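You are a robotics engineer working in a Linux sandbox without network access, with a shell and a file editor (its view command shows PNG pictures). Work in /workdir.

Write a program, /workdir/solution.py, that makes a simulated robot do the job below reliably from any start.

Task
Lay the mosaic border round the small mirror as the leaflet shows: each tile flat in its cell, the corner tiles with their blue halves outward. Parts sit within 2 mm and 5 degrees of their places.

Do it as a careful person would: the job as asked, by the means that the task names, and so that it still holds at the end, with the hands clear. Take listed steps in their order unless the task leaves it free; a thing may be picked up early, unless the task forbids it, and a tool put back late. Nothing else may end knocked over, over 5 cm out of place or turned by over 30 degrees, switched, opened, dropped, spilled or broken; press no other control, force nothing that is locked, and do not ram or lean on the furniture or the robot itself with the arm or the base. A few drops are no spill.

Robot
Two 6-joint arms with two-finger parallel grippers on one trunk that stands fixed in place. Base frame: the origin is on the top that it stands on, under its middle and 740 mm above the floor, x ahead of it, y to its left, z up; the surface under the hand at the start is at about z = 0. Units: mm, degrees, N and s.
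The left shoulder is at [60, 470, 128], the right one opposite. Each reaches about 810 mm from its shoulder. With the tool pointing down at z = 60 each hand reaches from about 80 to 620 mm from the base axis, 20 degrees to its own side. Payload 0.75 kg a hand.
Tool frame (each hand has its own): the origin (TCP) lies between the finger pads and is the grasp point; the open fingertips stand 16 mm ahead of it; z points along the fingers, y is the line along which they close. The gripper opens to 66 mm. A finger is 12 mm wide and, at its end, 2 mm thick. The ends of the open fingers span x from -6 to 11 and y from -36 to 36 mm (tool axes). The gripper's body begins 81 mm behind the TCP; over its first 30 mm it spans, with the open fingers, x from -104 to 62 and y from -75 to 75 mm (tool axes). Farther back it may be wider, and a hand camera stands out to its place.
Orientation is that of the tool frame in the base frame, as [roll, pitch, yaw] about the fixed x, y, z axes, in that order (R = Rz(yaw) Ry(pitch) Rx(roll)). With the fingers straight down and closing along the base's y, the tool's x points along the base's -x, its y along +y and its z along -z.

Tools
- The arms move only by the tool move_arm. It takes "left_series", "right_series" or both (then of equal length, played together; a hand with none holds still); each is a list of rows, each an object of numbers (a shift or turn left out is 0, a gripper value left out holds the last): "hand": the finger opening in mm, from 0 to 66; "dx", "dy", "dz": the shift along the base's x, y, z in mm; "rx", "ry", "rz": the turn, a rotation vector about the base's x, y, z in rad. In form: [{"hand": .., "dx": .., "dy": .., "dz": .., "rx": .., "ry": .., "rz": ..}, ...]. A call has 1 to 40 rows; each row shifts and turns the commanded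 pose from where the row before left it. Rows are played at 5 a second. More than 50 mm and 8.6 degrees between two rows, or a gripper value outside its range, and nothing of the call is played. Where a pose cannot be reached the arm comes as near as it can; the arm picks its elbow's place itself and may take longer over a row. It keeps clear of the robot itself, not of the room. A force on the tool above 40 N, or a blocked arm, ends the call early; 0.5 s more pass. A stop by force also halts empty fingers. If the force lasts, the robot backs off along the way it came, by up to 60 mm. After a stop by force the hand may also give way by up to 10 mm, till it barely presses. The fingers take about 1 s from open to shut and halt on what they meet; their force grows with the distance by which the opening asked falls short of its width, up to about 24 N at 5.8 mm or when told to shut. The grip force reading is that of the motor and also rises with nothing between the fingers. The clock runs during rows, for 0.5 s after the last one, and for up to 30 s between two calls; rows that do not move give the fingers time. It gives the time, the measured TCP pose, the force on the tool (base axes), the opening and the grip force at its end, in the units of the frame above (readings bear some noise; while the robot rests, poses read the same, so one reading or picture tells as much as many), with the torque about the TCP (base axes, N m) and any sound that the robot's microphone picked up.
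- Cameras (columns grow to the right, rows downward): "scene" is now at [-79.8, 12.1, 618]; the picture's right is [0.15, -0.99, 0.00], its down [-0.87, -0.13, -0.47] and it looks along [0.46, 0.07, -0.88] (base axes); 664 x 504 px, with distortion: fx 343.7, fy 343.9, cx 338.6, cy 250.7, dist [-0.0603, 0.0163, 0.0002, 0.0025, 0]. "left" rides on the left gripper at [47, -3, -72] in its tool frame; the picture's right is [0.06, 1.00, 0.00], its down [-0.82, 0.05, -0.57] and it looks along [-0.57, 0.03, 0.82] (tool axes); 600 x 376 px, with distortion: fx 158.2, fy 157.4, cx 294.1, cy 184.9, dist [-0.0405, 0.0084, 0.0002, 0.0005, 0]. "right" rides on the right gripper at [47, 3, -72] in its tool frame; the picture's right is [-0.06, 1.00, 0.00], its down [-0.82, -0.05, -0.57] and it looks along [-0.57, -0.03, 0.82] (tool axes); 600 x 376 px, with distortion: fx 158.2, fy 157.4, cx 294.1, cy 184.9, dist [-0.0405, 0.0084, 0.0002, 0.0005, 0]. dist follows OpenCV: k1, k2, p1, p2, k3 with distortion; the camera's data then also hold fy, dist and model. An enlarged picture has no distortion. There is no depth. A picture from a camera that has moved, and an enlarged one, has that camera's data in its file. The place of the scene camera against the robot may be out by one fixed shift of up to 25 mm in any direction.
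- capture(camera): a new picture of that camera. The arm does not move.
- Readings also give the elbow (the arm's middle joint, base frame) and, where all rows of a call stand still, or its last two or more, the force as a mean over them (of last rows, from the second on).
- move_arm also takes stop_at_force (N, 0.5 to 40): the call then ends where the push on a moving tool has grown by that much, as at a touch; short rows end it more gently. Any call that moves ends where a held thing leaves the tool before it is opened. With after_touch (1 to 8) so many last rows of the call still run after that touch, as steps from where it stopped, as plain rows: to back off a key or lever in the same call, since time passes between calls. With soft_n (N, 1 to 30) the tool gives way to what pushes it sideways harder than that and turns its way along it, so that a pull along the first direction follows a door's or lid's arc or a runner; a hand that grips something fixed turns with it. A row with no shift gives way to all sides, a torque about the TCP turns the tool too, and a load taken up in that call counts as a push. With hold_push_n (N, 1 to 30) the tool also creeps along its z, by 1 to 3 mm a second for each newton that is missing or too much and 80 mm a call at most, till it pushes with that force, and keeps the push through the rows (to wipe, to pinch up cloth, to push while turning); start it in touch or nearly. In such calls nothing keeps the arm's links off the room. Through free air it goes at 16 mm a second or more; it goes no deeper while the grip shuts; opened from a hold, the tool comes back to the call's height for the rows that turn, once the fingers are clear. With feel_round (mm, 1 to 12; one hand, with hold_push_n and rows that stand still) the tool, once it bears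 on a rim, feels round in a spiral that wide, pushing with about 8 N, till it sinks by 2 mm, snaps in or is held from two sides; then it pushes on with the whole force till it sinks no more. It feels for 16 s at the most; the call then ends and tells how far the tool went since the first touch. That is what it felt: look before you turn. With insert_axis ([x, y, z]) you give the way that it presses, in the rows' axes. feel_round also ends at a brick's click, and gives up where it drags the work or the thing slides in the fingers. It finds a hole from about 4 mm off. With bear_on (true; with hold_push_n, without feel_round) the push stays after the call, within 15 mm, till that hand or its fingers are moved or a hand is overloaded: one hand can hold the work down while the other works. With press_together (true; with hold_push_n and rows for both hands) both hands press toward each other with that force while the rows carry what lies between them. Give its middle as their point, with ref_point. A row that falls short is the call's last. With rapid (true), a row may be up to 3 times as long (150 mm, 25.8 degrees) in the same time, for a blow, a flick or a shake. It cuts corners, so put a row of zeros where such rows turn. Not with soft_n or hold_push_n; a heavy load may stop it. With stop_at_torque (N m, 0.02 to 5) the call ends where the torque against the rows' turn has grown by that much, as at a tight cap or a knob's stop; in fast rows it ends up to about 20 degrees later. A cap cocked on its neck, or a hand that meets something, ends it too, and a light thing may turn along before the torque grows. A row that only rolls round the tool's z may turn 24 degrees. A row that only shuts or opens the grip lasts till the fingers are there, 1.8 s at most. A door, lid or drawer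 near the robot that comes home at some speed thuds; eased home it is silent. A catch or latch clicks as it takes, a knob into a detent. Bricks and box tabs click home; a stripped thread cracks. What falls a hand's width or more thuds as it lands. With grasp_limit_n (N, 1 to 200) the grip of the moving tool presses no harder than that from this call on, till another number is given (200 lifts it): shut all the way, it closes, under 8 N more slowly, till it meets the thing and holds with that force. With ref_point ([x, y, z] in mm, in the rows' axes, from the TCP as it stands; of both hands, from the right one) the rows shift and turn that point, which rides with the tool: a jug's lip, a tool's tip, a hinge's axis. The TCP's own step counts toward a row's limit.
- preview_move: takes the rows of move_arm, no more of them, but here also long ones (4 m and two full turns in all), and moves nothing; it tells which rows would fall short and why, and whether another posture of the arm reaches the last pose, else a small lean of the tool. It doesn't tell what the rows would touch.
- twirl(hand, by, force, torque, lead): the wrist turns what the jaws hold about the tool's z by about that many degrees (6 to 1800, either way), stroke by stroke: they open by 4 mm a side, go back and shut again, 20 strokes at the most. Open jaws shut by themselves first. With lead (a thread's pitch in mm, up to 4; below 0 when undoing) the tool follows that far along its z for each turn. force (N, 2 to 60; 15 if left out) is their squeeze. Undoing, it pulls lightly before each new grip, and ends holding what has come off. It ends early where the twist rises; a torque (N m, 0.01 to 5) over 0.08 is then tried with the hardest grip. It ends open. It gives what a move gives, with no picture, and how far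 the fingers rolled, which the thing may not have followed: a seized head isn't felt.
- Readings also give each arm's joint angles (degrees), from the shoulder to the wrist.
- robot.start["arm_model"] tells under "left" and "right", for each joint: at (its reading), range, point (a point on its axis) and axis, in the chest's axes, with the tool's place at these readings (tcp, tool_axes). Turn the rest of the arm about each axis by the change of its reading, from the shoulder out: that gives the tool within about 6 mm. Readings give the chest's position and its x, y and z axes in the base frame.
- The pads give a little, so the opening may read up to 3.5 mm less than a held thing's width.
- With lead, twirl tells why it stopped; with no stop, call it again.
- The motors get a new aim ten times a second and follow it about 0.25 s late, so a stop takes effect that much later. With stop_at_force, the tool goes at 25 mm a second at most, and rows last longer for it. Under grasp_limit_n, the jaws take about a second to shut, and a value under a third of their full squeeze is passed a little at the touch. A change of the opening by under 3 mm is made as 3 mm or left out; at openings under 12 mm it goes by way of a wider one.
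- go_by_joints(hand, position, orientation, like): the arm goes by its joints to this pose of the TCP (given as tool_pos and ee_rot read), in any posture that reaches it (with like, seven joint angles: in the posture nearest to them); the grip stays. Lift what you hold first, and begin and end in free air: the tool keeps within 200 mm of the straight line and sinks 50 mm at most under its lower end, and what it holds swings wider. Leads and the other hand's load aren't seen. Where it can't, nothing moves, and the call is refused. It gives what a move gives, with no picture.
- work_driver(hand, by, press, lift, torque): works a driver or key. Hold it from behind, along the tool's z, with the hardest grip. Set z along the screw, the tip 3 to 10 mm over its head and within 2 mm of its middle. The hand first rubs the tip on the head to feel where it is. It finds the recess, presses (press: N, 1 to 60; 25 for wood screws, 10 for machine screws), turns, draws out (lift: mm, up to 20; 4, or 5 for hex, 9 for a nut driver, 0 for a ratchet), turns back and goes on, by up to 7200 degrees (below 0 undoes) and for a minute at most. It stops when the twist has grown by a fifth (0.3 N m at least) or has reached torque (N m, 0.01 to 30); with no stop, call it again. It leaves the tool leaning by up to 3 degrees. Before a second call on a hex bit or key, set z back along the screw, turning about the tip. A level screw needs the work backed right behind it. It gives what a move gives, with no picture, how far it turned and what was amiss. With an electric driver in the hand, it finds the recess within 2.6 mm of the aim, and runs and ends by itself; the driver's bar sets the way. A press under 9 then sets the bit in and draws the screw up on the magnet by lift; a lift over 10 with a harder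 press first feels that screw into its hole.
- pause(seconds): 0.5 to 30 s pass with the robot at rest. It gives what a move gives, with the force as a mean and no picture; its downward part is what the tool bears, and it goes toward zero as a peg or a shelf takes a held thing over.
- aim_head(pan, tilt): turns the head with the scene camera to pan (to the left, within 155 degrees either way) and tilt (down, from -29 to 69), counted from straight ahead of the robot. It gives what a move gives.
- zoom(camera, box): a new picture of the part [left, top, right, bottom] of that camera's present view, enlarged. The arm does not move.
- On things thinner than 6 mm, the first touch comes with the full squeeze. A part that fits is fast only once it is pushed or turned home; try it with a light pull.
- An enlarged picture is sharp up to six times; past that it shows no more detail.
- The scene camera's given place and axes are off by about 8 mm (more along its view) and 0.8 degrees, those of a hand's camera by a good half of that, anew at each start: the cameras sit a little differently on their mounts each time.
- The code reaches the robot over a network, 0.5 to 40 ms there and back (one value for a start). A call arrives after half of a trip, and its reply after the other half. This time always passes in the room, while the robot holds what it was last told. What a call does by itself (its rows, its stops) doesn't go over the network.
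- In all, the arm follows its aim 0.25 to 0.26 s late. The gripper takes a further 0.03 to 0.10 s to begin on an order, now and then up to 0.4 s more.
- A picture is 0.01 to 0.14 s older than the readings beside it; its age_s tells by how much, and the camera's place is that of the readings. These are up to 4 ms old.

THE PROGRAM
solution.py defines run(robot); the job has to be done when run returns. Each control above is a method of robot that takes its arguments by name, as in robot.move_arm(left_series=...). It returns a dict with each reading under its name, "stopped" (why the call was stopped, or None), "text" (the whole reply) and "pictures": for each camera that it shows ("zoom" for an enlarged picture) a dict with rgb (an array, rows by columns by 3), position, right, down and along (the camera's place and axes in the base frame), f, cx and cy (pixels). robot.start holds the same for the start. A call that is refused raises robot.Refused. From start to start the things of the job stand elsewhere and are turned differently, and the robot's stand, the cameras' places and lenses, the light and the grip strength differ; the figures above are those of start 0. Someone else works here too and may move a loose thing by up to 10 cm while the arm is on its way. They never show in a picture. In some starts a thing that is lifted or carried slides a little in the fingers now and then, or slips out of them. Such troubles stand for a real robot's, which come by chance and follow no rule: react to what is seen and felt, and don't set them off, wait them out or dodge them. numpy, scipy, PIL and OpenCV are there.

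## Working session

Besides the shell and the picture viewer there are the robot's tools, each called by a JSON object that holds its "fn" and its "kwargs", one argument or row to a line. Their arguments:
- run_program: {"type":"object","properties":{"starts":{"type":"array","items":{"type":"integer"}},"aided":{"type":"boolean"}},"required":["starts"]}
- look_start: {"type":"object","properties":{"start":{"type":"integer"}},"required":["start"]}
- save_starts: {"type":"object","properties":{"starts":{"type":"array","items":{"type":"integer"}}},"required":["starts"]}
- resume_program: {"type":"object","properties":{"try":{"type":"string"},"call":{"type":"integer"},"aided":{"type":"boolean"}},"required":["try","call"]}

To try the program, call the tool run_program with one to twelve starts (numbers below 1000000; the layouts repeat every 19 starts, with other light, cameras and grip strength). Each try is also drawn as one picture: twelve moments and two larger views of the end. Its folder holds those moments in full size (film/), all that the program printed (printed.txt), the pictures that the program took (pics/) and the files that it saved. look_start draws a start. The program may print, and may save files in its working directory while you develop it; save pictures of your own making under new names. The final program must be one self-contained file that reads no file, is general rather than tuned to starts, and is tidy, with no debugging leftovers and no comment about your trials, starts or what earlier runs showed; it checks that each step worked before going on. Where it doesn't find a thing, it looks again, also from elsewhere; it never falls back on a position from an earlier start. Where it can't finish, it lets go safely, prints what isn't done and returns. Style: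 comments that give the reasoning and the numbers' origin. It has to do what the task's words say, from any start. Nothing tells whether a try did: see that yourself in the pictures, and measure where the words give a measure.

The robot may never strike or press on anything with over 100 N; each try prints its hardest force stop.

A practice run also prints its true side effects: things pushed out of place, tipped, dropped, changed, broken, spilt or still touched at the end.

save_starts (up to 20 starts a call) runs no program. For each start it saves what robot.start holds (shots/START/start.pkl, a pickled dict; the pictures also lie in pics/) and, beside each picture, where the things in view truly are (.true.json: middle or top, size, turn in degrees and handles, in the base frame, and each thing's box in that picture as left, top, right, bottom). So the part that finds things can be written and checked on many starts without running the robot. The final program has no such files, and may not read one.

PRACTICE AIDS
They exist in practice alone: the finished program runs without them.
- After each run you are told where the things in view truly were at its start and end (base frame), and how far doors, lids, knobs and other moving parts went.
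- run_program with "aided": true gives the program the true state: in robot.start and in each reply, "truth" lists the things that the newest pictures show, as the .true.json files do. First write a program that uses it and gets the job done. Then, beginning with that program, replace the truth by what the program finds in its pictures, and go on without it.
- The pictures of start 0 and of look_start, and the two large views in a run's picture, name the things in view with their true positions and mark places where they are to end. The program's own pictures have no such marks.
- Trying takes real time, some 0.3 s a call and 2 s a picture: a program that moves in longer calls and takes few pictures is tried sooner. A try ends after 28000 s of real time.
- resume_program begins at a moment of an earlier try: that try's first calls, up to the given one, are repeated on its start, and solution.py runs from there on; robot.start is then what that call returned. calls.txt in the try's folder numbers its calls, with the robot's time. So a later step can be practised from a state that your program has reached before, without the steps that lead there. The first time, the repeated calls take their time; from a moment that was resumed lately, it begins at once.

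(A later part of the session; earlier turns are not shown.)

```bash
cd /workdir && sed -n 1,420p src/g_job.py
```

```text
# Parts of the hand camera's view: the ground below the hand, the board, the space between the fingers,
# the fingertips, and what lies ahead of the fingertips.
WIDE, MIDDLE, NEAR = [130, 0, 470, 213], [150, 10, 450, 198], [190, 65, 410, 203]
TIPS, AHEAD = [205, 110, 385, 223], [175, 100, 425, 257]
CARRY = 78.0  # the TCP's height for crossing: a held tile then clears the laid ones by 25 mm
MAT = 10.0    # the mat's thickness
GAPE = 42.0   # the opening for taking a tile: 7 mm to spare on each side


class Loose:
    """A tile that is not in its cell.

    votes is about the number of pictures that have shown it; exact tells that its pose is known from near by.
    """

    def __init__(self, kind, frame, votes, exact=False):
        self.kind, self.frame, self.votes, self.exact = kind, frame, votes, exact
        self.moves = 0   # how often it has been set down to be taken anew
        self.misses = 0  # how often taking it has failed


def hold(count, pitch):
    """The tool's pose in the frame of a tile that it holds, after so many quarter turns and leaning by pitch.

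    The tips' middle is 2 mm off the tool's axis. They reach 1 mm past the tile's middle, which leaves them
    1.5 mm over the mirror when the tile is in its cell.
    """
    return quarter(count) @ pose(turn=rot(Y * np.radians(pitch))) @ DOWN @ pose((-2, 0, 1 - TIP[2]))


def squared(held):
    """A tile's pose in the tool's frame once the pads have squared and centred it."""
    axis = held[:3, np.argmax(abs(held[1, :3]))]
    return pose(held[:3, 3] * (1, 0, 1), rot(np.cross(axis * np.sign(axis[1]), Y)) @ held[:3, :3])


def lean_cost(pitch):
    """An upright grasp is best. Leaning far the one way, the hand camera sees the tile's face edge-on."""
    return (pitch / 25) ** 2 + max(-pitch - 20, 0) / 15


def same_way(kind, frame, before):
    """A plain tile looks the same after a quarter turn: take the turn that is nearest to the pose before."""
    turns = [frame @ quarter(count) for count in range(1 if kind == "corner" else 4)]
    return max(turns, key=lambda turned: turned[:3, 0] @ before[:3, 0])


class Scene:
    """What is known of the board and the tiles, and the ways of looking that keep it true."""

    def __init__(self, robot):
        self.robot = robot
        self.arms = [Arm(robot, name) for name in ("left", "right")]
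        self.working = None  # the arm that is over the table
        self.board = None    # the board's pose, as last seen
        self.plane = None    # the same, as last seen whole
        self.laid = {}       # for each filled cell, the tile's pose on the board
        self.loose = []
        self.mat = self.mat_size = None  # the frame of the mat's top, and its half sizes
        self.bare = None                 # places on mat or table with room for a tile
        self.other_sites = cycle(((80, 0), (-60, 35), (50, -40), (-20, -70), (80, 60)))  # see overlook

    def open_cells(self, kind):
        return [cell for cell in RING if KIND[cell] == kind and cell not in self.laid]

    def surplus(self, kind):
        """How many more tiles of a kind have been seen than there are cells open for them."""
        return sum(tile.kind == kind and tile.votes > 0.7 for tile in self.loose) - len(self.open_cells(kind))

    def laid_tiles(self):
        """Kinds and poses (base frame) of the tiles laid."""
        return [(KIND[cell], self.board @ frame) for cell, frame in self.laid.items()]

    def laid_poses(self):
        return [self.board @ frame for frame in self.laid.values()]

    def is_laid(self, frame):
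        return any(np.linalg.norm(laid[:3, 3] - frame[:3, 3]) < 7 for laid in self.laid_poses())

    def over_rim(self, places):
        """How far outside the board's outline these places are; below zero, they are over the board."""
        return (abs(apply(inv(self.board), places)[..., :2]) - BOARD).max(-1)

    def parking(self, arm):
        return flat(400, arm.side * 400, 240) @ DOWN

    def use(self, arm):
        """Only one hand at a time is over the work; the other waits at its own side."""
        if self.working not in (None, arm):
            self.working.travel(self.parking(self.working), 130)
        self.working = arm

    def overlook(self, arm, outward=0, yaw=0):
        """Three pictures that together cover this arm's half of the table."""
        self.use(arm)
        views = []
        for x, y in ((410, 230), (300, 150), (200, 190)):
            tool = flat(x, arm.side * (y + outward), 270, arm.side * yaw) @ DOWN
            if arm.room(arm.solve(tool)) > -1:
                arm.travel(tool, 130, 66)
                views.append(arm.look(WIDE))
                self.robot.mark(kind="survey", board=self.board, laid=dict(self.laid)) #dbg
        return views

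    def view_board(self, arm, out, aside, z, roll):
        """A picture from over the board: so far out from the shoulder and aside, with the last joint near roll."""
        ahead = unit((self.board[:3, 3] - arm.shoulder) * (1, 1, 0))
        yaw = arm.side * (roll - np.degrees(np.arctan2(-arm.side * ahead[1], ahead[0])))
        for back in range(0, 300, 15):
            place = self.board[:3, 3] + (out - back) * ahead + aside * np.cross(Z, ahead)
            tool = flat(*place[:2], z, yaw) @ pose(X * 25) @ DOWN
            if arm.room(arm.solve(tool)) > 2:
                arm.travel(tool, CARRY)
                return arm.look(WIDE)
        raise Trouble("the board is out of reach")

    def search_board(self, view, guesses):
        """The best fit of the board from rough guesses, or None if less than 70 % of its edges are there."""
        # The pattern is the same after a half turn, but the cells already filled must keep their names.
        guesses = [guess @ quarter(2 * (guess[:3, 0] @ self.board[:3, 0] < 0)) for guess in guesses]
        fits = [fit_board(view, guess, (10, 7, 4, 1.8, 1), (12, 12, 10, 4, 4, 5), self.laid) for guess in guesses]
        fit = max(fits, key=lambda fit: fit[2] - 0.5 * fit[3])
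        log("   board", fit[0][:3, 3], "%.1f %.1f" % (yaw_of(fit[0]), tilt_of(fit[0])), fit[2:]) #dbg
        return fit if fit[2] >= max(0.7 * fit[3], 40) else None

    def find_board(self, arm):
        """Find the board anew, wherever it may have been moved. Gives the picture that shows it."""
        self.use(arm)
        for site in ((0, 0, 150, 0), (-40, 40, 170, 80), (0, -40, 190, -70), (-60, 0, 220, 40)):
            view = self.view_board(arm, *site)
            self.robot.mark(kind="find", board=self.board, laid=dict(self.laid)) #dbg
            fit = self.search_board(view, [self.board]) or self.search_board(view, spot_board(view))
            if fit:
                self.board = self.plane = fit[0]
                return view
        raise Trouble("the board can't be found")

    def follow_board(self, view, reaches, marks=None, held=(), sunk=0.0):
        """Refit the board from near by. False if too few of its edges are where they should be.

        Such a picture may show just one strip of the border, which tells little of height and tilt. These are
        taken to be as when the board was last seen whole, within the arm's own errors of 1 mm and 0.3 degrees.
        """
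        seen = inv(self.plane) @ self.board
        expected = self.plane @ flat(*seen[:2, 3], -sunk, yaw_of(seen))
        doubt = (reaches[0], reaches[0], 1, 0.3, 0.3, reaches[0] / 3)
        board, _, agree, tried = fit_board(view, self.board, reaches, doubt, self.laid, marks, held, expected)
        self.robot.mark(board0=self.board, board=board, plane=self.plane, laid=dict(self.laid)) #dbg
        log("   board change", gap(self.board, board)[:3], np.degrees(gap(self.board, board)[3:]), "z %.1f" % gap(expected, board)[2], agree, tried) #dbg
        # A board that overhangs the mat may rock over its edge; it is then several mm higher or lower.
        if agree >= max(0.6 * tried, 10) and abs(gap(expected, board)[2]) < 3.5:
            self.board = board
        return self.board is board

    def see_fingers(self, arm):
        """The fingertips at two openings, which tell where the camera sits; the ground behind them must be bright."""
        for x, y in ((400, 400), (430, 340), (350, 440), (430, 250), (200, 300)):
            arm.travel(flat(x, arm.side * y, 240) @ DOWN, 130)
            tips = []
            for opening in (60, 16):
                arm.grip(opening)
                tips.append((arm.opening, fingertips(arm.look(TIPS))))
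                self.robot.mark(kind="finger") #dbg
            fit = least_squares(lambda v: np.r_[tip_misfit(arm.given_mount @ nudge(v), tips, v[6]) / 0.2,
                                                v / MOUNT_DOUBT], np.zeros(7))
            log(arm.name, "tips", fit.cost, (arm.given_mount @ nudge(fit.x))[:3, 3]) #dbg
            if fit.cost < 15:
                arm.mount = arm.given_mount @ nudge(fit.x)
                return tips
        raise Trouble("the fingertips can't be made out")

    def prepare(self):
        """Learn both arms' errors from pictures of the fingertips and of the board from many sides."""
        tips, sightings, self.board = {}, [], None
        for arm in self.arms:
            self.use(arm)
            tips[arm.name] = self.see_fingers(arm)
            views = self.overlook(arm)
            gains = balance_for(views)
            arm.balance = arm.balance * gains
            for view in views:
                view.rgb *= gains
            if self.board is None:
                self.board = max((fit_board(view, guess, (12, 8, 4, 2), (15, 15, 15, 5, 5, 5))
                                  for view in views for guess in spot_board(view)), key=lambda fit: fit[2])[0]
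            own = []
            for site in ((0, 0, 180, 60), (-60, 40, 120, 0), (0, -40, 90, -70), (-50, 0, 130, -145),
                         (-90, -30, 150, 130), (20, 40, 90, 70)):
                view = self.view_board(arm, *site)
                self.robot.mark(kind="calib") #dbg
                fit = (own and self.search_board(view, [self.board])) or self.search_board(view, spot_board(view))
                if fit:
                    own.append((arm, view.q, inv(view.camera) @ fit[0], fit[1]))
                    self.board, misfits = calibrate([arm], fit[0], own, tips)
                    if max(misfits) > 3:
                        own.pop(int(np.argmax(misfits)))
            if len(own) < 4:
                raise Trouble("the board wasn't seen well")
            sightings += own
        self.board, misfits = calibrate(self.arms, self.board, sightings, tips)
        log("calibrated", self.board[:3, 3], yaw_of(self.board), tilt_of(self.board), np.array(misfits)) #dbg
        for arm in self.arms: log("   ", arm.errors, arm.mount[:3, 3]) #dbg
        self.robot.mark(cal={a.name: (a.errors, a.mount, a.balance) for a in self.arms}, sightings=[(s[0].name, *s[1:]) for s in sightings], tips=tips) #dbg
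        if max(misfits) > 3:
            raise Trouble("the pictures of the board disagree")

    def glimpses(self, view):
        """The loose tiles in a picture from afar, each taken to lie flat: (weight, kind, pose)."""
        found, eye, level = [], view.camera[:3, 3], self.board[2, 3] - 7
        for outline in blobs(view, (30, -480), (560, 500), level, 1.2, self.laid_tiles(), 4):
            middle = np.r_[(outline.max(0) + outline.min(0)) / 2, level]
            z = level + (12 if self.over_rim(middle) < 0 else -2)
            middle = eye + (middle - eye) * (z - eye[2]) / (level - eye[2])
            starts = [flat(*middle, yaw) for yaw in (0, 30, 60)]
            error, frame = poses_for(view, outline, level, starts, np.array([1, 1, 0, 0, 0, 1]))[0]
            kind, frame, sure = read_face(view, frame)
            if error < 4.5 and sure > 0.35 and not self.is_laid(frame):
                found.append((sure / max(1, error / 1.5), kind, frame))
        return found

    def list_tiles(self, glimpses):
        """Join the glimpses of one place into one loose tile."""
        groups, self.loose = [], []
        for glimpse in sorted(glimpses, key=lambda glimpse: -glimpse[0]):
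            near = [group for group in groups if np.linalg.norm((group[0][2] - glimpse[2])[:2, 3]) < 18]
            if near:
                near[0].append(glimpse)
            else:
                groups.append([glimpse])
        for group in groups:
            # Glare makes any tile look white, but not from every side.
            kind = max(ORDER, key=lambda k: sum(w for w, seen, _ in group if seen == k) * (0.4 if k == "white" else 1))
            frame = next(frame for _, seen, frame in group if seen == kind)
            self.loose.append(Loose(kind, frame, sum(weight for weight, _, _ in group)))

    def map_ground(self, views):
        """Find the mat, and where it or the table lies bare."""
        # The board's ribs stand 14.5 mm over the mat; a board that tips over the mat's edge is lower.
        top = self.board[2, 3] - 14.5 + tilt_of(self.board) / 2
        grey = wood = 0
        for view in views:
            rgb, valid, places = view.from_above((90, -420), (490, 420), top - 3, 3)
            masks = colour_masks(rgb)
            grey = grey + valid * np.where(masks["white"] & (rgb[..., 2] < 110), 1, -1)
            wood = wood + valid * np.where((rgb[..., 0] > 1.3 * rgb[..., 2]) & ~masks["yellow"], 1, -1)
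        # The board may cut the mat in two. The arms' feet are grey too, but under 100 cm2 of them is on this map.
        _, labels, stats, _ = cv2.connectedComponentsWithStats(
            cv2.morphologyEx(np.uint8(grey > 0), cv2.MORPH_OPEN, np.ones((5, 5), np.uint8)))
        mat = places[(labels > 0) & (stats[labels, 4] * 3 ** 2 > 10000)]
        if len(mat) == 0:
            raise Trouble("the mat can't be made out")
        middle, size, yaw = cv2.minAreaRect(mat[:, :2].astype(np.float32))
        self.mat, self.mat_size = flat(*middle, top, yaw), np.array(size) / 2
        log("  mat", np.round(middle), np.round(size), round(yaw, 1), "top %.1f" % top) #dbg
        self.bare = []
        for votes, z in ((grey, top), (wood, top - MAT)):
            patches = cv2.erode(np.uint8(votes > 0), np.ones((17, 17), np.uint8), borderValue=0) > 0  # of 50 mm
            self.bare += [(x, y, z) for x, y, _ in places[::3, ::3][patches[::3, ::3]] if abs(y) < 305]

    def afloat(self, frame):
        """How far a tile in this pose would be over the mat or the table; below zero, it would be sunk in it."""
        if self.over_rim(frame[:3, 3]) < 0:
            return 0.0
        feet = apply(inv(self.mat) @ frame, CORNERS if tilt_of(frame) > 5 else [-Z * TILE[2]])
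        outside = (abs(feet[:, :2]) - self.mat_size).max(1)
        # The mat's outline is known to 3 mm.
        return min(((feet[:, 2] + MAT * (outside > doubt)).min() for doubt in (-3, 3)), key=abs)

    def survey(self):
        """Find the board, list the loose tiles and map the ground. While tiles are missing, look from new places."""
        view = self.find_board(self.working)
        for cell in list(self.laid):
            if cell_state(view, self.board, cell, self.laid_poses()) == "empty":
                del self.laid[cell]
        glimpses, views = self.glimpses(view), []
        for again in range(3):
            site = next(self.other_sites) if again else (0, 0)
            for arm in self.arms[::-1] if self.working is self.arms[1] else self.arms:
                for view in self.overlook(arm, *site):
                    glimpses += self.glimpses(view)
                    views.append(view)
            self.list_tiles(glimpses)
            if all(self.surplus(kind) >= 0 for kind in ORDER):
                break
        self.map_ground(views)
        for t in sorted(self.loose, key=lambda t: t.kind): log("  loose", t.kind, t.frame[:2, 3].round(), "%.1f" % t.votes, self.robot.near(t.frame)) #dbg

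    def at_rest(self, view, frame, lowest=-np.inf):
        """A loose tile's pose from one picture, put right by what is known of how tiles rest."""
        # Glare that is taken for an edge makes a tile look smaller, and so farther off than it is.
        frame = nearer(view, frame, max(lowest - frame[2, 3], -2 - self.afloat(frame), 0))
        # One picture tells a tile's tilt to 2 degrees only. Off the board, one that seems nearly level is level.
        level = tilt_of(frame) < 5 and self.over_rim(frame[:3, 3]) > 0
        return flat(*frame[:3, 3], yaw_of(frame)) if level else frame

    def inspect(self, arm, tile):
        """Look at a tile from near by, and put right what is known of it."""
        view = arm.look(NEAR)
        self.robot.mark(kind="tile", frame=tile.frame, board=self.board, laid=dict(self.laid)) #dbg
        if tile.exact:
            slack = 1.5 if tilt_of(tile.frame) else 0.02
            frame, borne, _ = fit_tile(view, tile.frame, tile.kind, (3, 1.5, 0.8), (2, 2, 2, slack, slack, 1.5),
                                       others=self.laid_poses())
            log("   again", frame[:3, 3], "yaw %.1f tilt %.1f borne %.2f" % (yaw_of(frame), tilt_of(frame), borne)) #dbg
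            kind, turned, _ = read_face(view, frame, tile.kind)
            if borne > 0.65 and kind == tile.kind:
                tile.frame = self.at_rest(view, turned, tile.frame[2, 3] - 1.2)
                return
        tile.exact = False
        fit = find_tile(view, tile.frame, tile.kind, self.laid_tiles(), self.afloat)
        if fit is None or self.is_laid(fit[4]):
            raise Trouble("the tile isn't where it was")
        log("   tile", fit[3], fit[4][:3, 3], "yaw %.1f tilt %.1f borne %.2f sure %.2f" % (yaw_of(fit[4]), tilt_of(fit[4]), fit[1], fit[2]), self.robot.near(fit[4])) #dbg
        tile.kind, tile.frame, tile.exact = fit[3], self.at_rest(view, same_way(fit[3], fit[4], tile.frame)), True

    def lie_of(self, view, cell):
        """How a cell's tile lies in one picture: its pose on the board, and whether its colours are right.

        None if the picture doesn't bear its edges out.
        """
        others = [self.board @ frame for other, frame in self.laid.items() if other != cell]
        home = self.board @ self.laid[cell]
        frame, borne, _ = fit_tile(view, home, KIND[cell], (2.5, 1.5, 0.8, 0.6), (1.5, 1.5, 1, 3, 3, 3), others=others, sunk=True)
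        kind, turned, sure = read_face(view, frame, KIND[cell])
        off = inv(seat(cell)) @ inv(self.board) @ frame #dbg
        log("   lie", cell, off[:3, 3], "yaw %.1f tilt %.1f" % (wrap(yaw_of(off), 90), tilt_of(off)), "%.2f" % borne, kind, "%.2f" % sure) #dbg
        return None if borne < 0.6 else (inv(self.board) @ frame, kind == KIND[cell] and np.allclose(turned, frame))

    def view_cell(self, cell, ahead, box, used):
        """A picture of a cell, with the hand so far past it, from a side not yet used; None if there is none."""
        home, sites = self.board @ seat(cell), []
        for arm, yaw in product(self.arms, range(0, 360, 45)):
            facing = flat(*home[:3, 3], yaw_of(home) + yaw)
            tool = facing @ pose((ahead, 0, 42)) @ DOWN
            q = arm.solve(tool)
            if arm.room(q) > 1 and (yaw, ahead) not in used:
                # From over the board, the camera sees the most of it.
                cost = np.linalg.norm((apply(facing, X * -60) - self.board[:3, 3])[:2]) / 50
                sites.append((cost + (abs(q[5] - arm.q[5]) / 90 if arm is self.working else 4), yaw, arm, tool))
        if not sites:
            return None
        _, yaw, arm, tool = min(sites, key=lambda site: site[0])
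        used.add((yaw, ahead))
        self.use(arm)
        arm.travel(tool, tool[2, 3] if arm.pose[2, 3] < 120 else 130, 66)
        view = arm.look(box)
        self.robot.mark(kind="laid", cell=cell) #dbg
        return view

    def check_cell(self, cell):
        """Whether a cell's tile is seated, from a picture from straight above and one at a slant.

        A tile that is caught on one rib leans by 4 degrees, which shows at a slant. One that is caught on two
        lies flat but 2 mm high, which shows where the two pictures' rays to its face cross.
        """
        used, doubts = set(), 0
        for _ in range(4):
            looks = []
            for ahead, box in ((35, MIDDLE), (-60, AHEAD)):
                view = self.view_cell(cell, ahead, box, used)
                if view is None or not self.follow_board(view, (4, 2, 1, 0.8)):
                    used.clear()
                    self.find_board(self.working)
                    break
                looks.append((apply(inv(self.board), view.camera[:3, 3]), self.lie_of(view, cell)))
            if len(looks) < 2:
                continue
            if all(lie for _, lie in looks):
                (above, right), (aslant, also_right) = (lie for _, lie in looks)
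                off = meeting([(eye, apply(lie[0], Z * TILE[2])) for eye, lie in looks]) - apply(seat(cell), Z * TILE[2])
                log("   check", cell, off, "yaw %.1f tilt %.1f" % (wrap(yaw_of(above), 90), tilt_of(aslant)), right, also_right, self.robot.near(self.board @ above)) #dbg
                if (right or also_right) and tilt_of(aslant) < 2.2 and off[2] < 1.1 and abs(off[:2]).max() < 1.6:
                    self.laid[cell] = seat(cell) @ flat(*np.clip(off[:2], -PLAY, PLAY), 0, yaw_of(above))
                    return True
            doubts += 1
            if doubts == 2:
                break
        return False


class Job(Scene):
    """The planning and handling."""

    def __init__(self, robot):
        super().__init__(robot)
        self.held = self.gripped = None  # the held tile's pose in the tool's frame: now, and as it first sat
        self.source = None               # where the held tile was taken from
        self.failed = []                 # arm and tool pose of each grasp that came to nothing

    def effort(self, arm, tool):
        """What it costs the arm to be at a pose and at carrying height above it: infinite if it can't."""
        q = arm.solve(tool)
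        room = arm.room(q)
        if room > 0:
            room = min(room, arm.room(arm.solve(raised(tool, CARRY), q)) + 1)
        return np.inf if room <= 0 else 3 / (room + 1) + (tilt_of(tool) / 20) ** 2

    def finger_room(self, tool, tile):
        """How far (mm) the open fingers stay from the other tiles, the board, the mat and the table."""
        tips = apply(tool, [(x, side * y, TIP[2]) for x in (-5, 2, 9) for side in (-1, 1) for y in (17, GAPE / 2 + 3)])
        boxes = [(other.frame, TILE) for other in self.loose if other is not tile and other.votes > 0.7]
        boxes += [(frame, TILE) for frame in self.laid_poses()] + [(self.board @ pose(Z * -8), np.r_[BOARD, 6])]
        # To graze the mat's edge or the table does no harm, so these count as 4 and 2 mm lower than they are.
        boxes += [(self.mat @ pose(Z * (-4 - 5)), np.r_[self.mat_size - 1.5, 5]),
                  (self.mat @ pose(Z * (-MAT - 2 - 5)), np.array([1000, 1000, 5]))]
        return min((abs(apply(inv(frame), tips)) - half).max(1).min() for frame, half in boxes)

    def layings(self, arm, kind, grasp):
        """The ways to lay a tile that is held so, cheapest first: (cost, cell, quarter turns)."""
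        ways = []
        for cell in self.open_cells(kind):
            for count in [OUTWARD[cell]] if kind == "corner" else range(4):
                tool = seat(cell) @ quarter(count) @ grasp
                # The fingers close across the border, so that neither comes down on a neighbour.
                beside = [tuple(np.rint(cell + side * tool[:2, 1]).astype(int)) for side in (-1, 1)]
                if not any(other in (self.laid if kind == "corner" else RING) for other in beside):
                    # The camera sees most of the board when it is on the side of the board's middle.
                    blind = 0.3 * unit(tool[:2, 3]) @ tool[:2, 0]
```

```bash
cd /workdir && sed -n 420,810p src/g_job.py
```

```text
                    blind = 0.3 * unit(tool[:2, 3]) @ tool[:2, 0]
                    ways.append((self.effort(arm, self.board @ tool) + blind, cell, count))
        return sorted(way for way in ways if way[0] < np.inf)

    def onward(self, kind):
        """For each arm, quarter turn and lean of a grasp from which a flat tile can be laid: what laying costs."""
        costs = {}
        for arm, count, pitch in product(self.arms, range(4), range(-30, 31, 10)):
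            ways = self.layings(arm, kind, hold(count, pitch))
            if ways:
                costs[arm, count, pitch] = ways[0][0]
        if not costs:
            raise Trouble(f"the cells for {kind} tiles are out of reach")
        return costs

    def failures(self, tile):
        return [(arm, tool) for arm, tool in self.failed if np.linalg.norm((tool - tile.frame)[:2, 3]) < 22]

    def plan(self, tile):
        """The best way to take a tile: the arm, the grasp, and whether to lay it from that grasp or set it down."""
        best, failures, onward = (np.inf,), self.failures(tile), self.onward(tile.kind)
        # After setting down, it still has to be taken at some lean and laid. No tile should go round in circles.
        detour = 3 * (1 + tile.moves) + min(cost + 2.5 * lean_cost(pitch) for (_, _, pitch), cost in onward.items())
        for pitch in sorted(range(-90, 91, 10), key=abs):
            for arm, count in product(self.arms, range(4)):
                grasp = hold(count, pitch)
                tool = tile.frame @ grasp
                # The fingers square a tile up only about their own line: one that leans must be set down first.
                rest = min(onward.get((arm, count, pitch), np.inf), detour) if tilt_of(tile.frame) < 12 else detour
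                cost = rest + lean_cost(pitch) + 0.2 * (arm is not self.working)
                # After a failure, prefer another side (for the glare), and by all means another lean (for the reach).
                turns = np.degrees([np.linalg.norm(gap(before, tool)[3:]) for other, before in failures if other is arm])
                cost += 2 * np.sum(turns < 40) + 5 * np.sum(turns < 7)
                if cost < best[0] and tilt_of(tool) <= 36 and tool[2, 2] < 0:
                    cost += self.effort(arm, tool) + np.clip(3 - self.finger_room(tool, tile), 0, 8) * 3
                    if cost < best[0]:
                        best = cost, arm, grasp, rest < detour
        if best[0] == np.inf:
            raise Trouble("a tile is out of reach")
        log("  plan", best[1].name, "%.1f" % best[0], best[3], "tool yaw %.0f tilt %.0f" % (yaw_of(tile.frame @ best[2] @ DOWN), tilt_of(tile.frame @ best[2]))) #dbg
        return best[1:]

    def resting_place(self, arm, tile, grasp):
        """A pose in which to set a tile down on bare ground, from where some arm can take it and lay it."""
        onward = sorted(self.onward(tile.kind).items(), key=lambda item: item[1] + 2.5 * lean_cost(item[0][2]))[:12]
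        helpers = {helper for (helper, _, _), _ in onward}
        others = np.array([other.frame[:2, 3] for other in self.loose if other is not tile] + [(0, 0)])
        places = np.reshape(self.bare, (-1, 3)) + Z * TILE[2]
        reach = {a: np.linalg.norm((places - a.shoulder)[:, :2], axis=1) for a in self.arms}
        room = np.minimum(np.linalg.norm(places[:, None, :2] - others, axis=2).min(1) - 14, self.over_rim(places))
        farthest = np.maximum(reach[arm], np.min([reach[a] for a in helpers], axis=0))
        # Between 300 and 520 mm from its shoulder, a hand can turn freely.
        costs = (np.linalg.norm(places - tile.frame[:3, 3], axis=1) / 200 + np.maximum(45 - room, 0) / 4
                 + np.maximum(farthest - 520, 0) / 15 + np.maximum(300 - reach[arm], 0) / 15)
        for place in places[room > 28][costs[room > 28].argsort()[:60:2]]:
            options = []
            for yaw in range(0, 360, 45):
                # The hand leans by 25 degrees at most; the tile then tips the rest of the way by itself.
                level = flat(*place, yaw)
                tool = level @ grasp
                lean = unit(np.cross(tool[:3, 2], -Z)) * np.radians(max(tilt_of(tool) - 25, 0))
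                frame = pose(place, rot(lean) @ level[:3, :3])
                frame[2, 3] += place[2] - TILE[2] - apply(frame, CORNERS)[:, 2].min()
                cost = self.effort(arm, frame @ grasp)
                if cost < np.inf:
                    cost += abs(arm.solve(frame @ grasp)[5] - arm.q[5]) / 200
                    cost += min(rest + lean_cost(pitch) + self.effort(helper, level @ hold(count, pitch))
                                for (helper, count, pitch), rest in onward)
                    options.append((cost, frame))
            cost, frame = min(options, key=lambda option: option[0], default=(np.inf, None))
            if cost < np.inf:
                return frame
        raise Trouble("there is no room to set a tile down")

    def pick(self, tile):
        """Take a tile up. Returns whether it can be laid from this grasp."""
        kind = tile.kind
        self.failed.append((None, tile.frame))
        for _ in range(3):
            arm, grasp, direct = self.plan(tile)
            self.use(arm)
            self.failed[-1] = arm, tile.frame @ grasp
            # Drawn back along its fingers, the hand sees the tile between them however it leans.
            arm.travel(raised(tile.frame @ grasp @ pose(Z * -45), CARRY), CARRY, GAPE)
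            before = tile.frame
            self.inspect(arm, tile)
            if tile.kind != kind:
                raise Trouble("the tile is of another kind")
            # Plan again if it lies otherwise than it seemed from afar, or leaves the fingers less room.
            room = self.finger_room(tile.frame @ grasp, tile)
            if np.degrees(np.linalg.norm(gap(before, tile.frame)[3:])) > 12:
                tile.exact = False
            elif room > min(self.finger_room(before @ grasp, tile) - 1, 2):
                break
        if room < 2:
            arm.grip(GAPE - 6)
        arm.settle(tile.frame @ grasp @ pose(Z * -14), 2)
        before = tile.frame
        self.inspect(arm, tile)
        if np.linalg.norm(gap(before, tile.frame) * [1, 1, 1, 30, 30, 30]) > 9 or tile.kind != kind:
            raise Trouble("the tile has moved")
        arm.settle(tile.frame @ grasp, 1.3)
        if arm.miss(tile.frame @ grasp) > 4:
            raise Trouble("the fingers don't get down round the tile")
        arm.grip(0)
        log("   gripped", arm.opening, "off", gap(tile.frame @ grasp, arm.here())[:3]) #dbg
        self.held, self.gripped, self.source = squared(inv(arm.here()) @ tile.frame), None, tile.frame
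        arm.rise(CARRY)
        self.see_held(arm.look(NEAR), kind)
        self.robot.mark(kind="held", held=self.held, tkind=tile.kind) #dbg
        self.failed.pop()
        return direct

    def holding(self):
        """The pads give a little: on a tile of 28 mm the opening reads about 27."""
        return self.held is not None and 23 < self.working.opening < 30

    def see_held(self, view, kind):
        """Measure how the tile sits in the fingers, where it may have slid."""
        if not self.holding():
            raise Trouble("the tile isn't in the fingers")
        tool, others, first = view.arm.tool(view.q), self.laid_poses(), self.gripped is None

        def fit(start, expected, reaches, shift, turn):
            # Between the pads a tile can only shift in their plane, and turn about the line along which they close.
            line = abs(start[1, :3]) > 0.7
            doubt = np.r_[np.where(line, 0.5, shift), np.where(line, turn, 0.15)]
            return fit_tile(view, tool @ start, kind, reaches, doubt, tool @ expected, others)[:2]

        # Glare can feign a turn of several degrees, so the tile has slid only if that explains the picture far better.
        frame, borne = (fit(self.held, self.held, (2, 1, 0.6), 1, 0.3) if first
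                        else fit(self.held, self.gripped, (0.8, 0.5), 0.3, 0.2))
        slid = [fit(self.held, squared(self.held), (3, 2, 1, 0.6), 2, 3)] if borne < 0.75 else []
        found = find_tile(view, frame, kind) if max(b for _, b in slid + [(frame, borne)]) < 0.6 else None
        if found:
            start = squared(inv(tool) @ same_way(kind, found[4], frame))
            slid.append(fit(start, start, (2, 1, 0.6), 2, 3))
        log("      fits %.2f" % borne, ["%.2f" % b for _, b in slid]) if slid else None #dbg
        if slid and max(b for _, b in slid) > borne + 0.15:
            (frame, borne), first = max(slid, key=lambda option: option[1]), True
        if first:
            self.gripped = inv(tool) @ frame
        change = gap(self.held, inv(tool) @ frame) #dbg
        log("   held", (inv(tool) @ frame)[:3, 3], "change", change[:3], np.degrees(change[3:]), "borne %.2f" % borne, "open", view.opening) #dbg
        if borne < 0.45:
            raise Trouble("the tile isn't seen in the fingers")
        self.held = inv(tool) @ frame

    def let_go(self, opening):
        arm = self.working
        arm.grip(opening)
        self.held = None
        arm.rise(arm.here()[2, 3] + 24)

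    def put(self, frame):
        """Lower the held tile into a pose on the ground and let go of it. Returns where it was let go."""
        arm, above = self.working, pose(Z * 10) @ frame @ inv(self.held)
        arm.travel(above, CARRY)
        arm.follow([arm.lowered(share * (arm.here()[2, 3] - above[2, 3] + 10)) for share in (0.5, 0.8, 1)], touch=True)
        place = self.carried()[:2, 3]
        self.let_go(GAPE)
        return place

    def set_down(self, tile):
        """Put the held tile flat on bare ground, to be taken anew."""
        frame = self.resting_place(self.working, tile, inv(self.held))
        log("  set down at", frame[:3, 3], tilt_of(frame)) #dbg
        tile.frame, tile.exact = flat(*self.put(frame), frame[2, 3], yaw_of(frame)), False
        tile.moves += 1

    def see_both(self, kind, box, reaches, marks=None, sunk=0.0):
        """One picture tells both where the board is and where the held tile is, whatever the arm's errors."""
        view = self.working.look(box)
        self.see_held(view, kind)
        self.robot.mark(kind="both", held=self.held, tkind=kind) #dbg
        if not any(self.follow_board(view, reaches, some, [self.carried()], sunk) for some in (marks, None)):
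            raise Trouble("the board isn't where it was")
        return view

    def carried(self):
        return self.working.here() @ self.held

    def align(self, home):
        """Bring the hovering tile to where the shoulder alone will lower it into its cell. False if it is there.

        Each small step of the wrist scatters by about 0.4 mm, so steps are made till one lands well.
        """
        arm, goal = self.working, self.board @ pose(Z * RIB) @ home
        for steps in range(10):
            tile = self.carried()
            height = tile[2, 3] - goal[2, 3]
            landing = arm.tool(arm.lowered(height + 0.5)) @ self.held
            off = np.r_[goal[:3, 3] - landing[:3, 3], rotvec(goal[:3, :3] @ landing[:3, :3].T)]
            if np.linalg.norm(off[:2]) < 0.35 - 0.07 * bool(steps) and abs(off[5]) < np.radians(0.6) and height < 6:
                break
            q = arm.step(arm.q, tile[:3, 3], [3, 4, 5], [0, 1, 5], off)
            arm.follow([q if 1.2 < height < 5 else q + arm.lowered(height - 3) - arm.q])
        return steps > 0

    def insert(self, kind, home, marks):
        """From just over its cell, lower the held tile into it. True if it went in."""
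        arm = self.working
        for _ in range(3):
            self.see_both(kind, NEAR, (2, 1.2, 0.8), marks)
            log("   low", self.dbg_error(home)) #dbg
            # With its edge 1.5 mm out of level, it would catch on the ribs or lever a neighbour up.
            if tilt_of(inv(self.board) @ self.carried()) > 3:
                return False
            if not self.align(home):
                break
        depth = (self.carried() - self.board @ home)[2, 3] + 0.5
        arm.follow([arm.lowered(depth * share) for share in (0.3, 0.6, 0.85, 1)], touch=True)
        # On touching, the arm flexes, and its readings go on down by as much as they say the tile is under the floor.
        self.see_both(kind, NEAR, (2, 1.2, 0.8), marks, max((self.board @ home - self.carried())[2, 3], 0))
        foot = CORNERS[CORNERS[:, 2] < 0]
        off = apply(inv(self.board @ home) @ self.carried(), foot)
        log("   down", self.dbg_error(home), "out %.2f top %.2f" % ((abs(off) - TILE)[:, :2].max(), off[:, 2].max() + TILE[2]), "push", arm.push) #dbg
        return (abs(off) - TILE)[:, :2].max() < PLAY + 0.1 and off[:, 2].max() + TILE[2] < 3.5

    def over(self, home, height):
        """The tool's pose that has the held tile's foot so high over the ribs of its cell."""
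        return self.board @ pose(Z * (RIB + height)) @ home @ inv(self.held)

    def approach(self, kind, cell, home):
        """Look into a cell, and return the laid tiles that can serve as landmarks once the held one hides it.

        These may have shifted in their cells, so they are measured anew against this cell's ribs.
        """
        arm, tool = self.working, self.over(home, 19)
        # 31 mm past the cell, an upright hand has its camera right over the rib between cell and neighbour.
        sites = [pose(unit(tool[:3, 0] * (1, 1, 0)) * -past) @ tool for past in (31 - 35 * tool[2, 0], 18, 9)]
        arm.travel(next((site for site in sites if arm.room(arm.solve(site)) > 0), tool), CARRY)
        view = self.see_both(kind, MIDDLE, (6, 3, 1.5, 0.8))
        if cell_state(view, self.board, cell, self.laid_poses() + [self.carried()]) == "filled":
            raise Trouble("something lies in the cell")
        marks = []
        for other, frame in self.laid.items():
            if np.linalg.norm((frame - home)[:2, 3]) < 70:
                boxes = [self.board @ box for box in self.laid.values() if box is not frame] + [self.carried()]
                seen, borne, score = fit_tile(view, self.board @ frame, KIND[other], (1.8, 1, 0.6),
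                                              (1, 1, 0.01, 0.01, 0.01, 2), others=boxes, sunk=True)
                seen = inv(self.board) @ seen
                log("   mark", other, (seen - seat(other))[:2, 3], "was", (frame - seat(other))[:2, 3], "%.2f %.1f" % (borne, score)) #dbg
                if borne > 0.6 and score > 9:
                    self.laid[other] = seat(other) @ flat(*np.clip((seen - seat(other))[:2, 3], -1, 1), 0, yaw_of(seen))
                    marks.append(other)
        return marks or None

    def lay(self, tile):
        """Lay the held tile in a cell for its kind, and see that it is seated."""
        arm = self.working
        ways = self.layings(arm, tile.kind, inv(self.held))
        if not ways:
            return self.set_down(tile)
        _, cell, count = ways[0]
        # Measured on seated tiles: they end up 0.5 mm farther to the camera's side than they seemed when held.
        home = seat(cell) @ quarter(count) @ pose(self.held[0, :3] * (-0.5, -0.5, 0))
        log("  lay", cell, count) #dbg
        for attempt in range(9):
            # The wrist's small steps tilt the tile little by little, and it may slide: so start afresh now and then.
            if attempt % 3 == 0 or tilt_of(inv(self.board) @ self.carried()) > 2:
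                marks = self.approach(tile.kind, cell, home)
                arm.settle(self.over(home, 14), 1.1)
                arm.travel(self.over(home, 3.5))
            else:
                arm.follow([arm.lowered(-5)])
            if self.insert(tile.kind, home, marks):
                break
        else:
            raise Trouble("the tile won't go into its cell")
        self.let_go(GAPE - 4)
        self.loose.remove(tile)
        self.laid[cell] = seat(cell) @ quarter(count)
        self.verify(cell)

    def dbg_error(self, home): #dbg
        frame = inv(self.board) @ self.carried() #dbg
        return np.r_[frame[:3, 3] - home[:3, 3], np.degrees(rotvec(frame[:3, :3] @ home[:3, :3].T))] #dbg
 #dbg
    def verify(self, cell):
        """A tile that isn't seated counts as loose again, to be taken up and laid anew."""
        seated = self.check_cell(cell)
        log("   LAID" if seated else "   PERCHED", cell, self.robot.near(self.board @ self.laid[cell])) #dbg
        if not seated:
            self.loose.append(Loose(KIND[cell], self.board @ self.laid.pop(cell), 3, True))

    def review(self):
        """Look over the whole border once more, and closely at any tile that is in doubt."""
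        doubted = set(self.laid)
        for arm in self.arms[::-1] if self.working is self.arms[1] else self.arms:
            view = self.find_board(arm)
            for cell in list(doubted):
                lie = self.lie_of(view, cell)
                if lie and lie[1] and tilt_of(lie[0]) < 2.2 and abs(gap(self.laid[cell], lie[0])[:3]).max() < 1.5:
                    doubted.remove(cell)
        for cell in sorted(doubted, key=lambda cell: (self.board @ seat(cell))[1, 3] * -self.working.side):
            self.verify(cell)

    def recover(self, tile):
        """After a mishap: rise, put down what is still held, and look at everything anew if things may have changed."""
        arm, handled = self.working, self.held is not None
        arm.rise(CARRY + 10)
        if arm.lost:
            arm.travel(self.parking(arm), 130)
            arm.anchor(arm.solve(self.parking(arm)))
        if self.holding():
            self.find_board(arm)
            self.set_down(tile)
        self.held = None
        if handled or tile is None:
            arm.grip(66)
            self.survey()
        elif tile in self.loose:
            # The surer it is to be there, the more tries it gets before it has to be found anew.
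            tile.misses += 1
            if tile.misses > int(tile.votes > 0.7) + 2 * tile.exact:
                self.loose.remove(tile)

    def next_tile(self, kind):
        """Tiles that lie on the board are in the way and go first; doubtful and troublesome ones go last."""
        for tile in self.loose:
            if tile.exact and self.over_rim(tile.frame[:3, 3]) < 0:
                return tile
        if all(tile.kind != kind for tile in self.loose):
            self.survey()
        # From afar, the one that is missing may have passed for another kind; a look from near by will tell.
        tiles = ([tile for tile in self.loose if tile.kind == kind]
                 or [tile for tile in self.loose if tile.votes <= 0.7 or self.surplus(tile.kind) > 0])
        if not tiles:
            raise Trouble(f"no {kind} tile is to be seen")
        tile = min(tiles, key=lambda tile: 2 * len(self.failures(tile)) + 7 * (tile.votes <= 0.7)
                   - 5 * (self.over_rim(tile.frame[:3, 3]) < 0) + (tile.frame[1, 3] * self.working.side < 0))
        tile.kind = kind
        return tile

    def work(self):
        for arm in self.arms:
            arm.anchor(arm.solve(self.parking(arm)))
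        for attempt in range(3):
            try:
                self.prepare()
                self.survey()
                break
            except Trouble as trouble:
                log("TROUBLE", trouble) #dbg
                if attempt == 2:
                    raise
        tile, mishap, most, idle = None, False, 0, 0
        while idle < 16:
            idle = 0 if len(self.laid) > most else idle + 1
            most = max(most, len(self.laid))
            try:
                if mishap:
                    self.recover(tile)
                tile, mishap = None, False
                kind = next((kind for kind in ORDER if self.open_cells(kind)), None)
                if kind is None:
                    self.review()
                    if len(self.laid) == len(RING):
                        return
                    continue
                tile = self.next_tile(kind)
                log(kind, tile.frame[:3, 3], "call", len(self.robot.log)) #dbg
                (self.lay if self.pick(tile) and tile.kind == kind else self.set_down)(tile)
            except (Trouble, self.robot.Refused) as trouble:
                log("TROUBLE", trouble, "call", len(self.robot.log)) #dbg
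                mishap = True
        raise Trouble("no headway")

    def withdraw(self):
        """Put a tile that is still held back where it came from, and take the hand clear of the work."""
        for _ in range(3):
            try:
                if self.holding():
                    self.put(self.source)
                return self.use(None)
            except (Trouble, self.robot.Refused) as trouble:
                print("While withdrawing:", trouble)


def run(robot):
    job = Job(robot)
    try:
        job.work()
    except (Trouble, robot.Refused) as trouble:
        print("Stopped:", trouble)
    job.withdraw()
    missing = [f"{len(job.open_cells(kind))} {kind}" for kind in ORDER if job.open_cells(kind)]
    print("Tiles not laid: " + ", ".join(missing) if missing else "The border is laid.")
```

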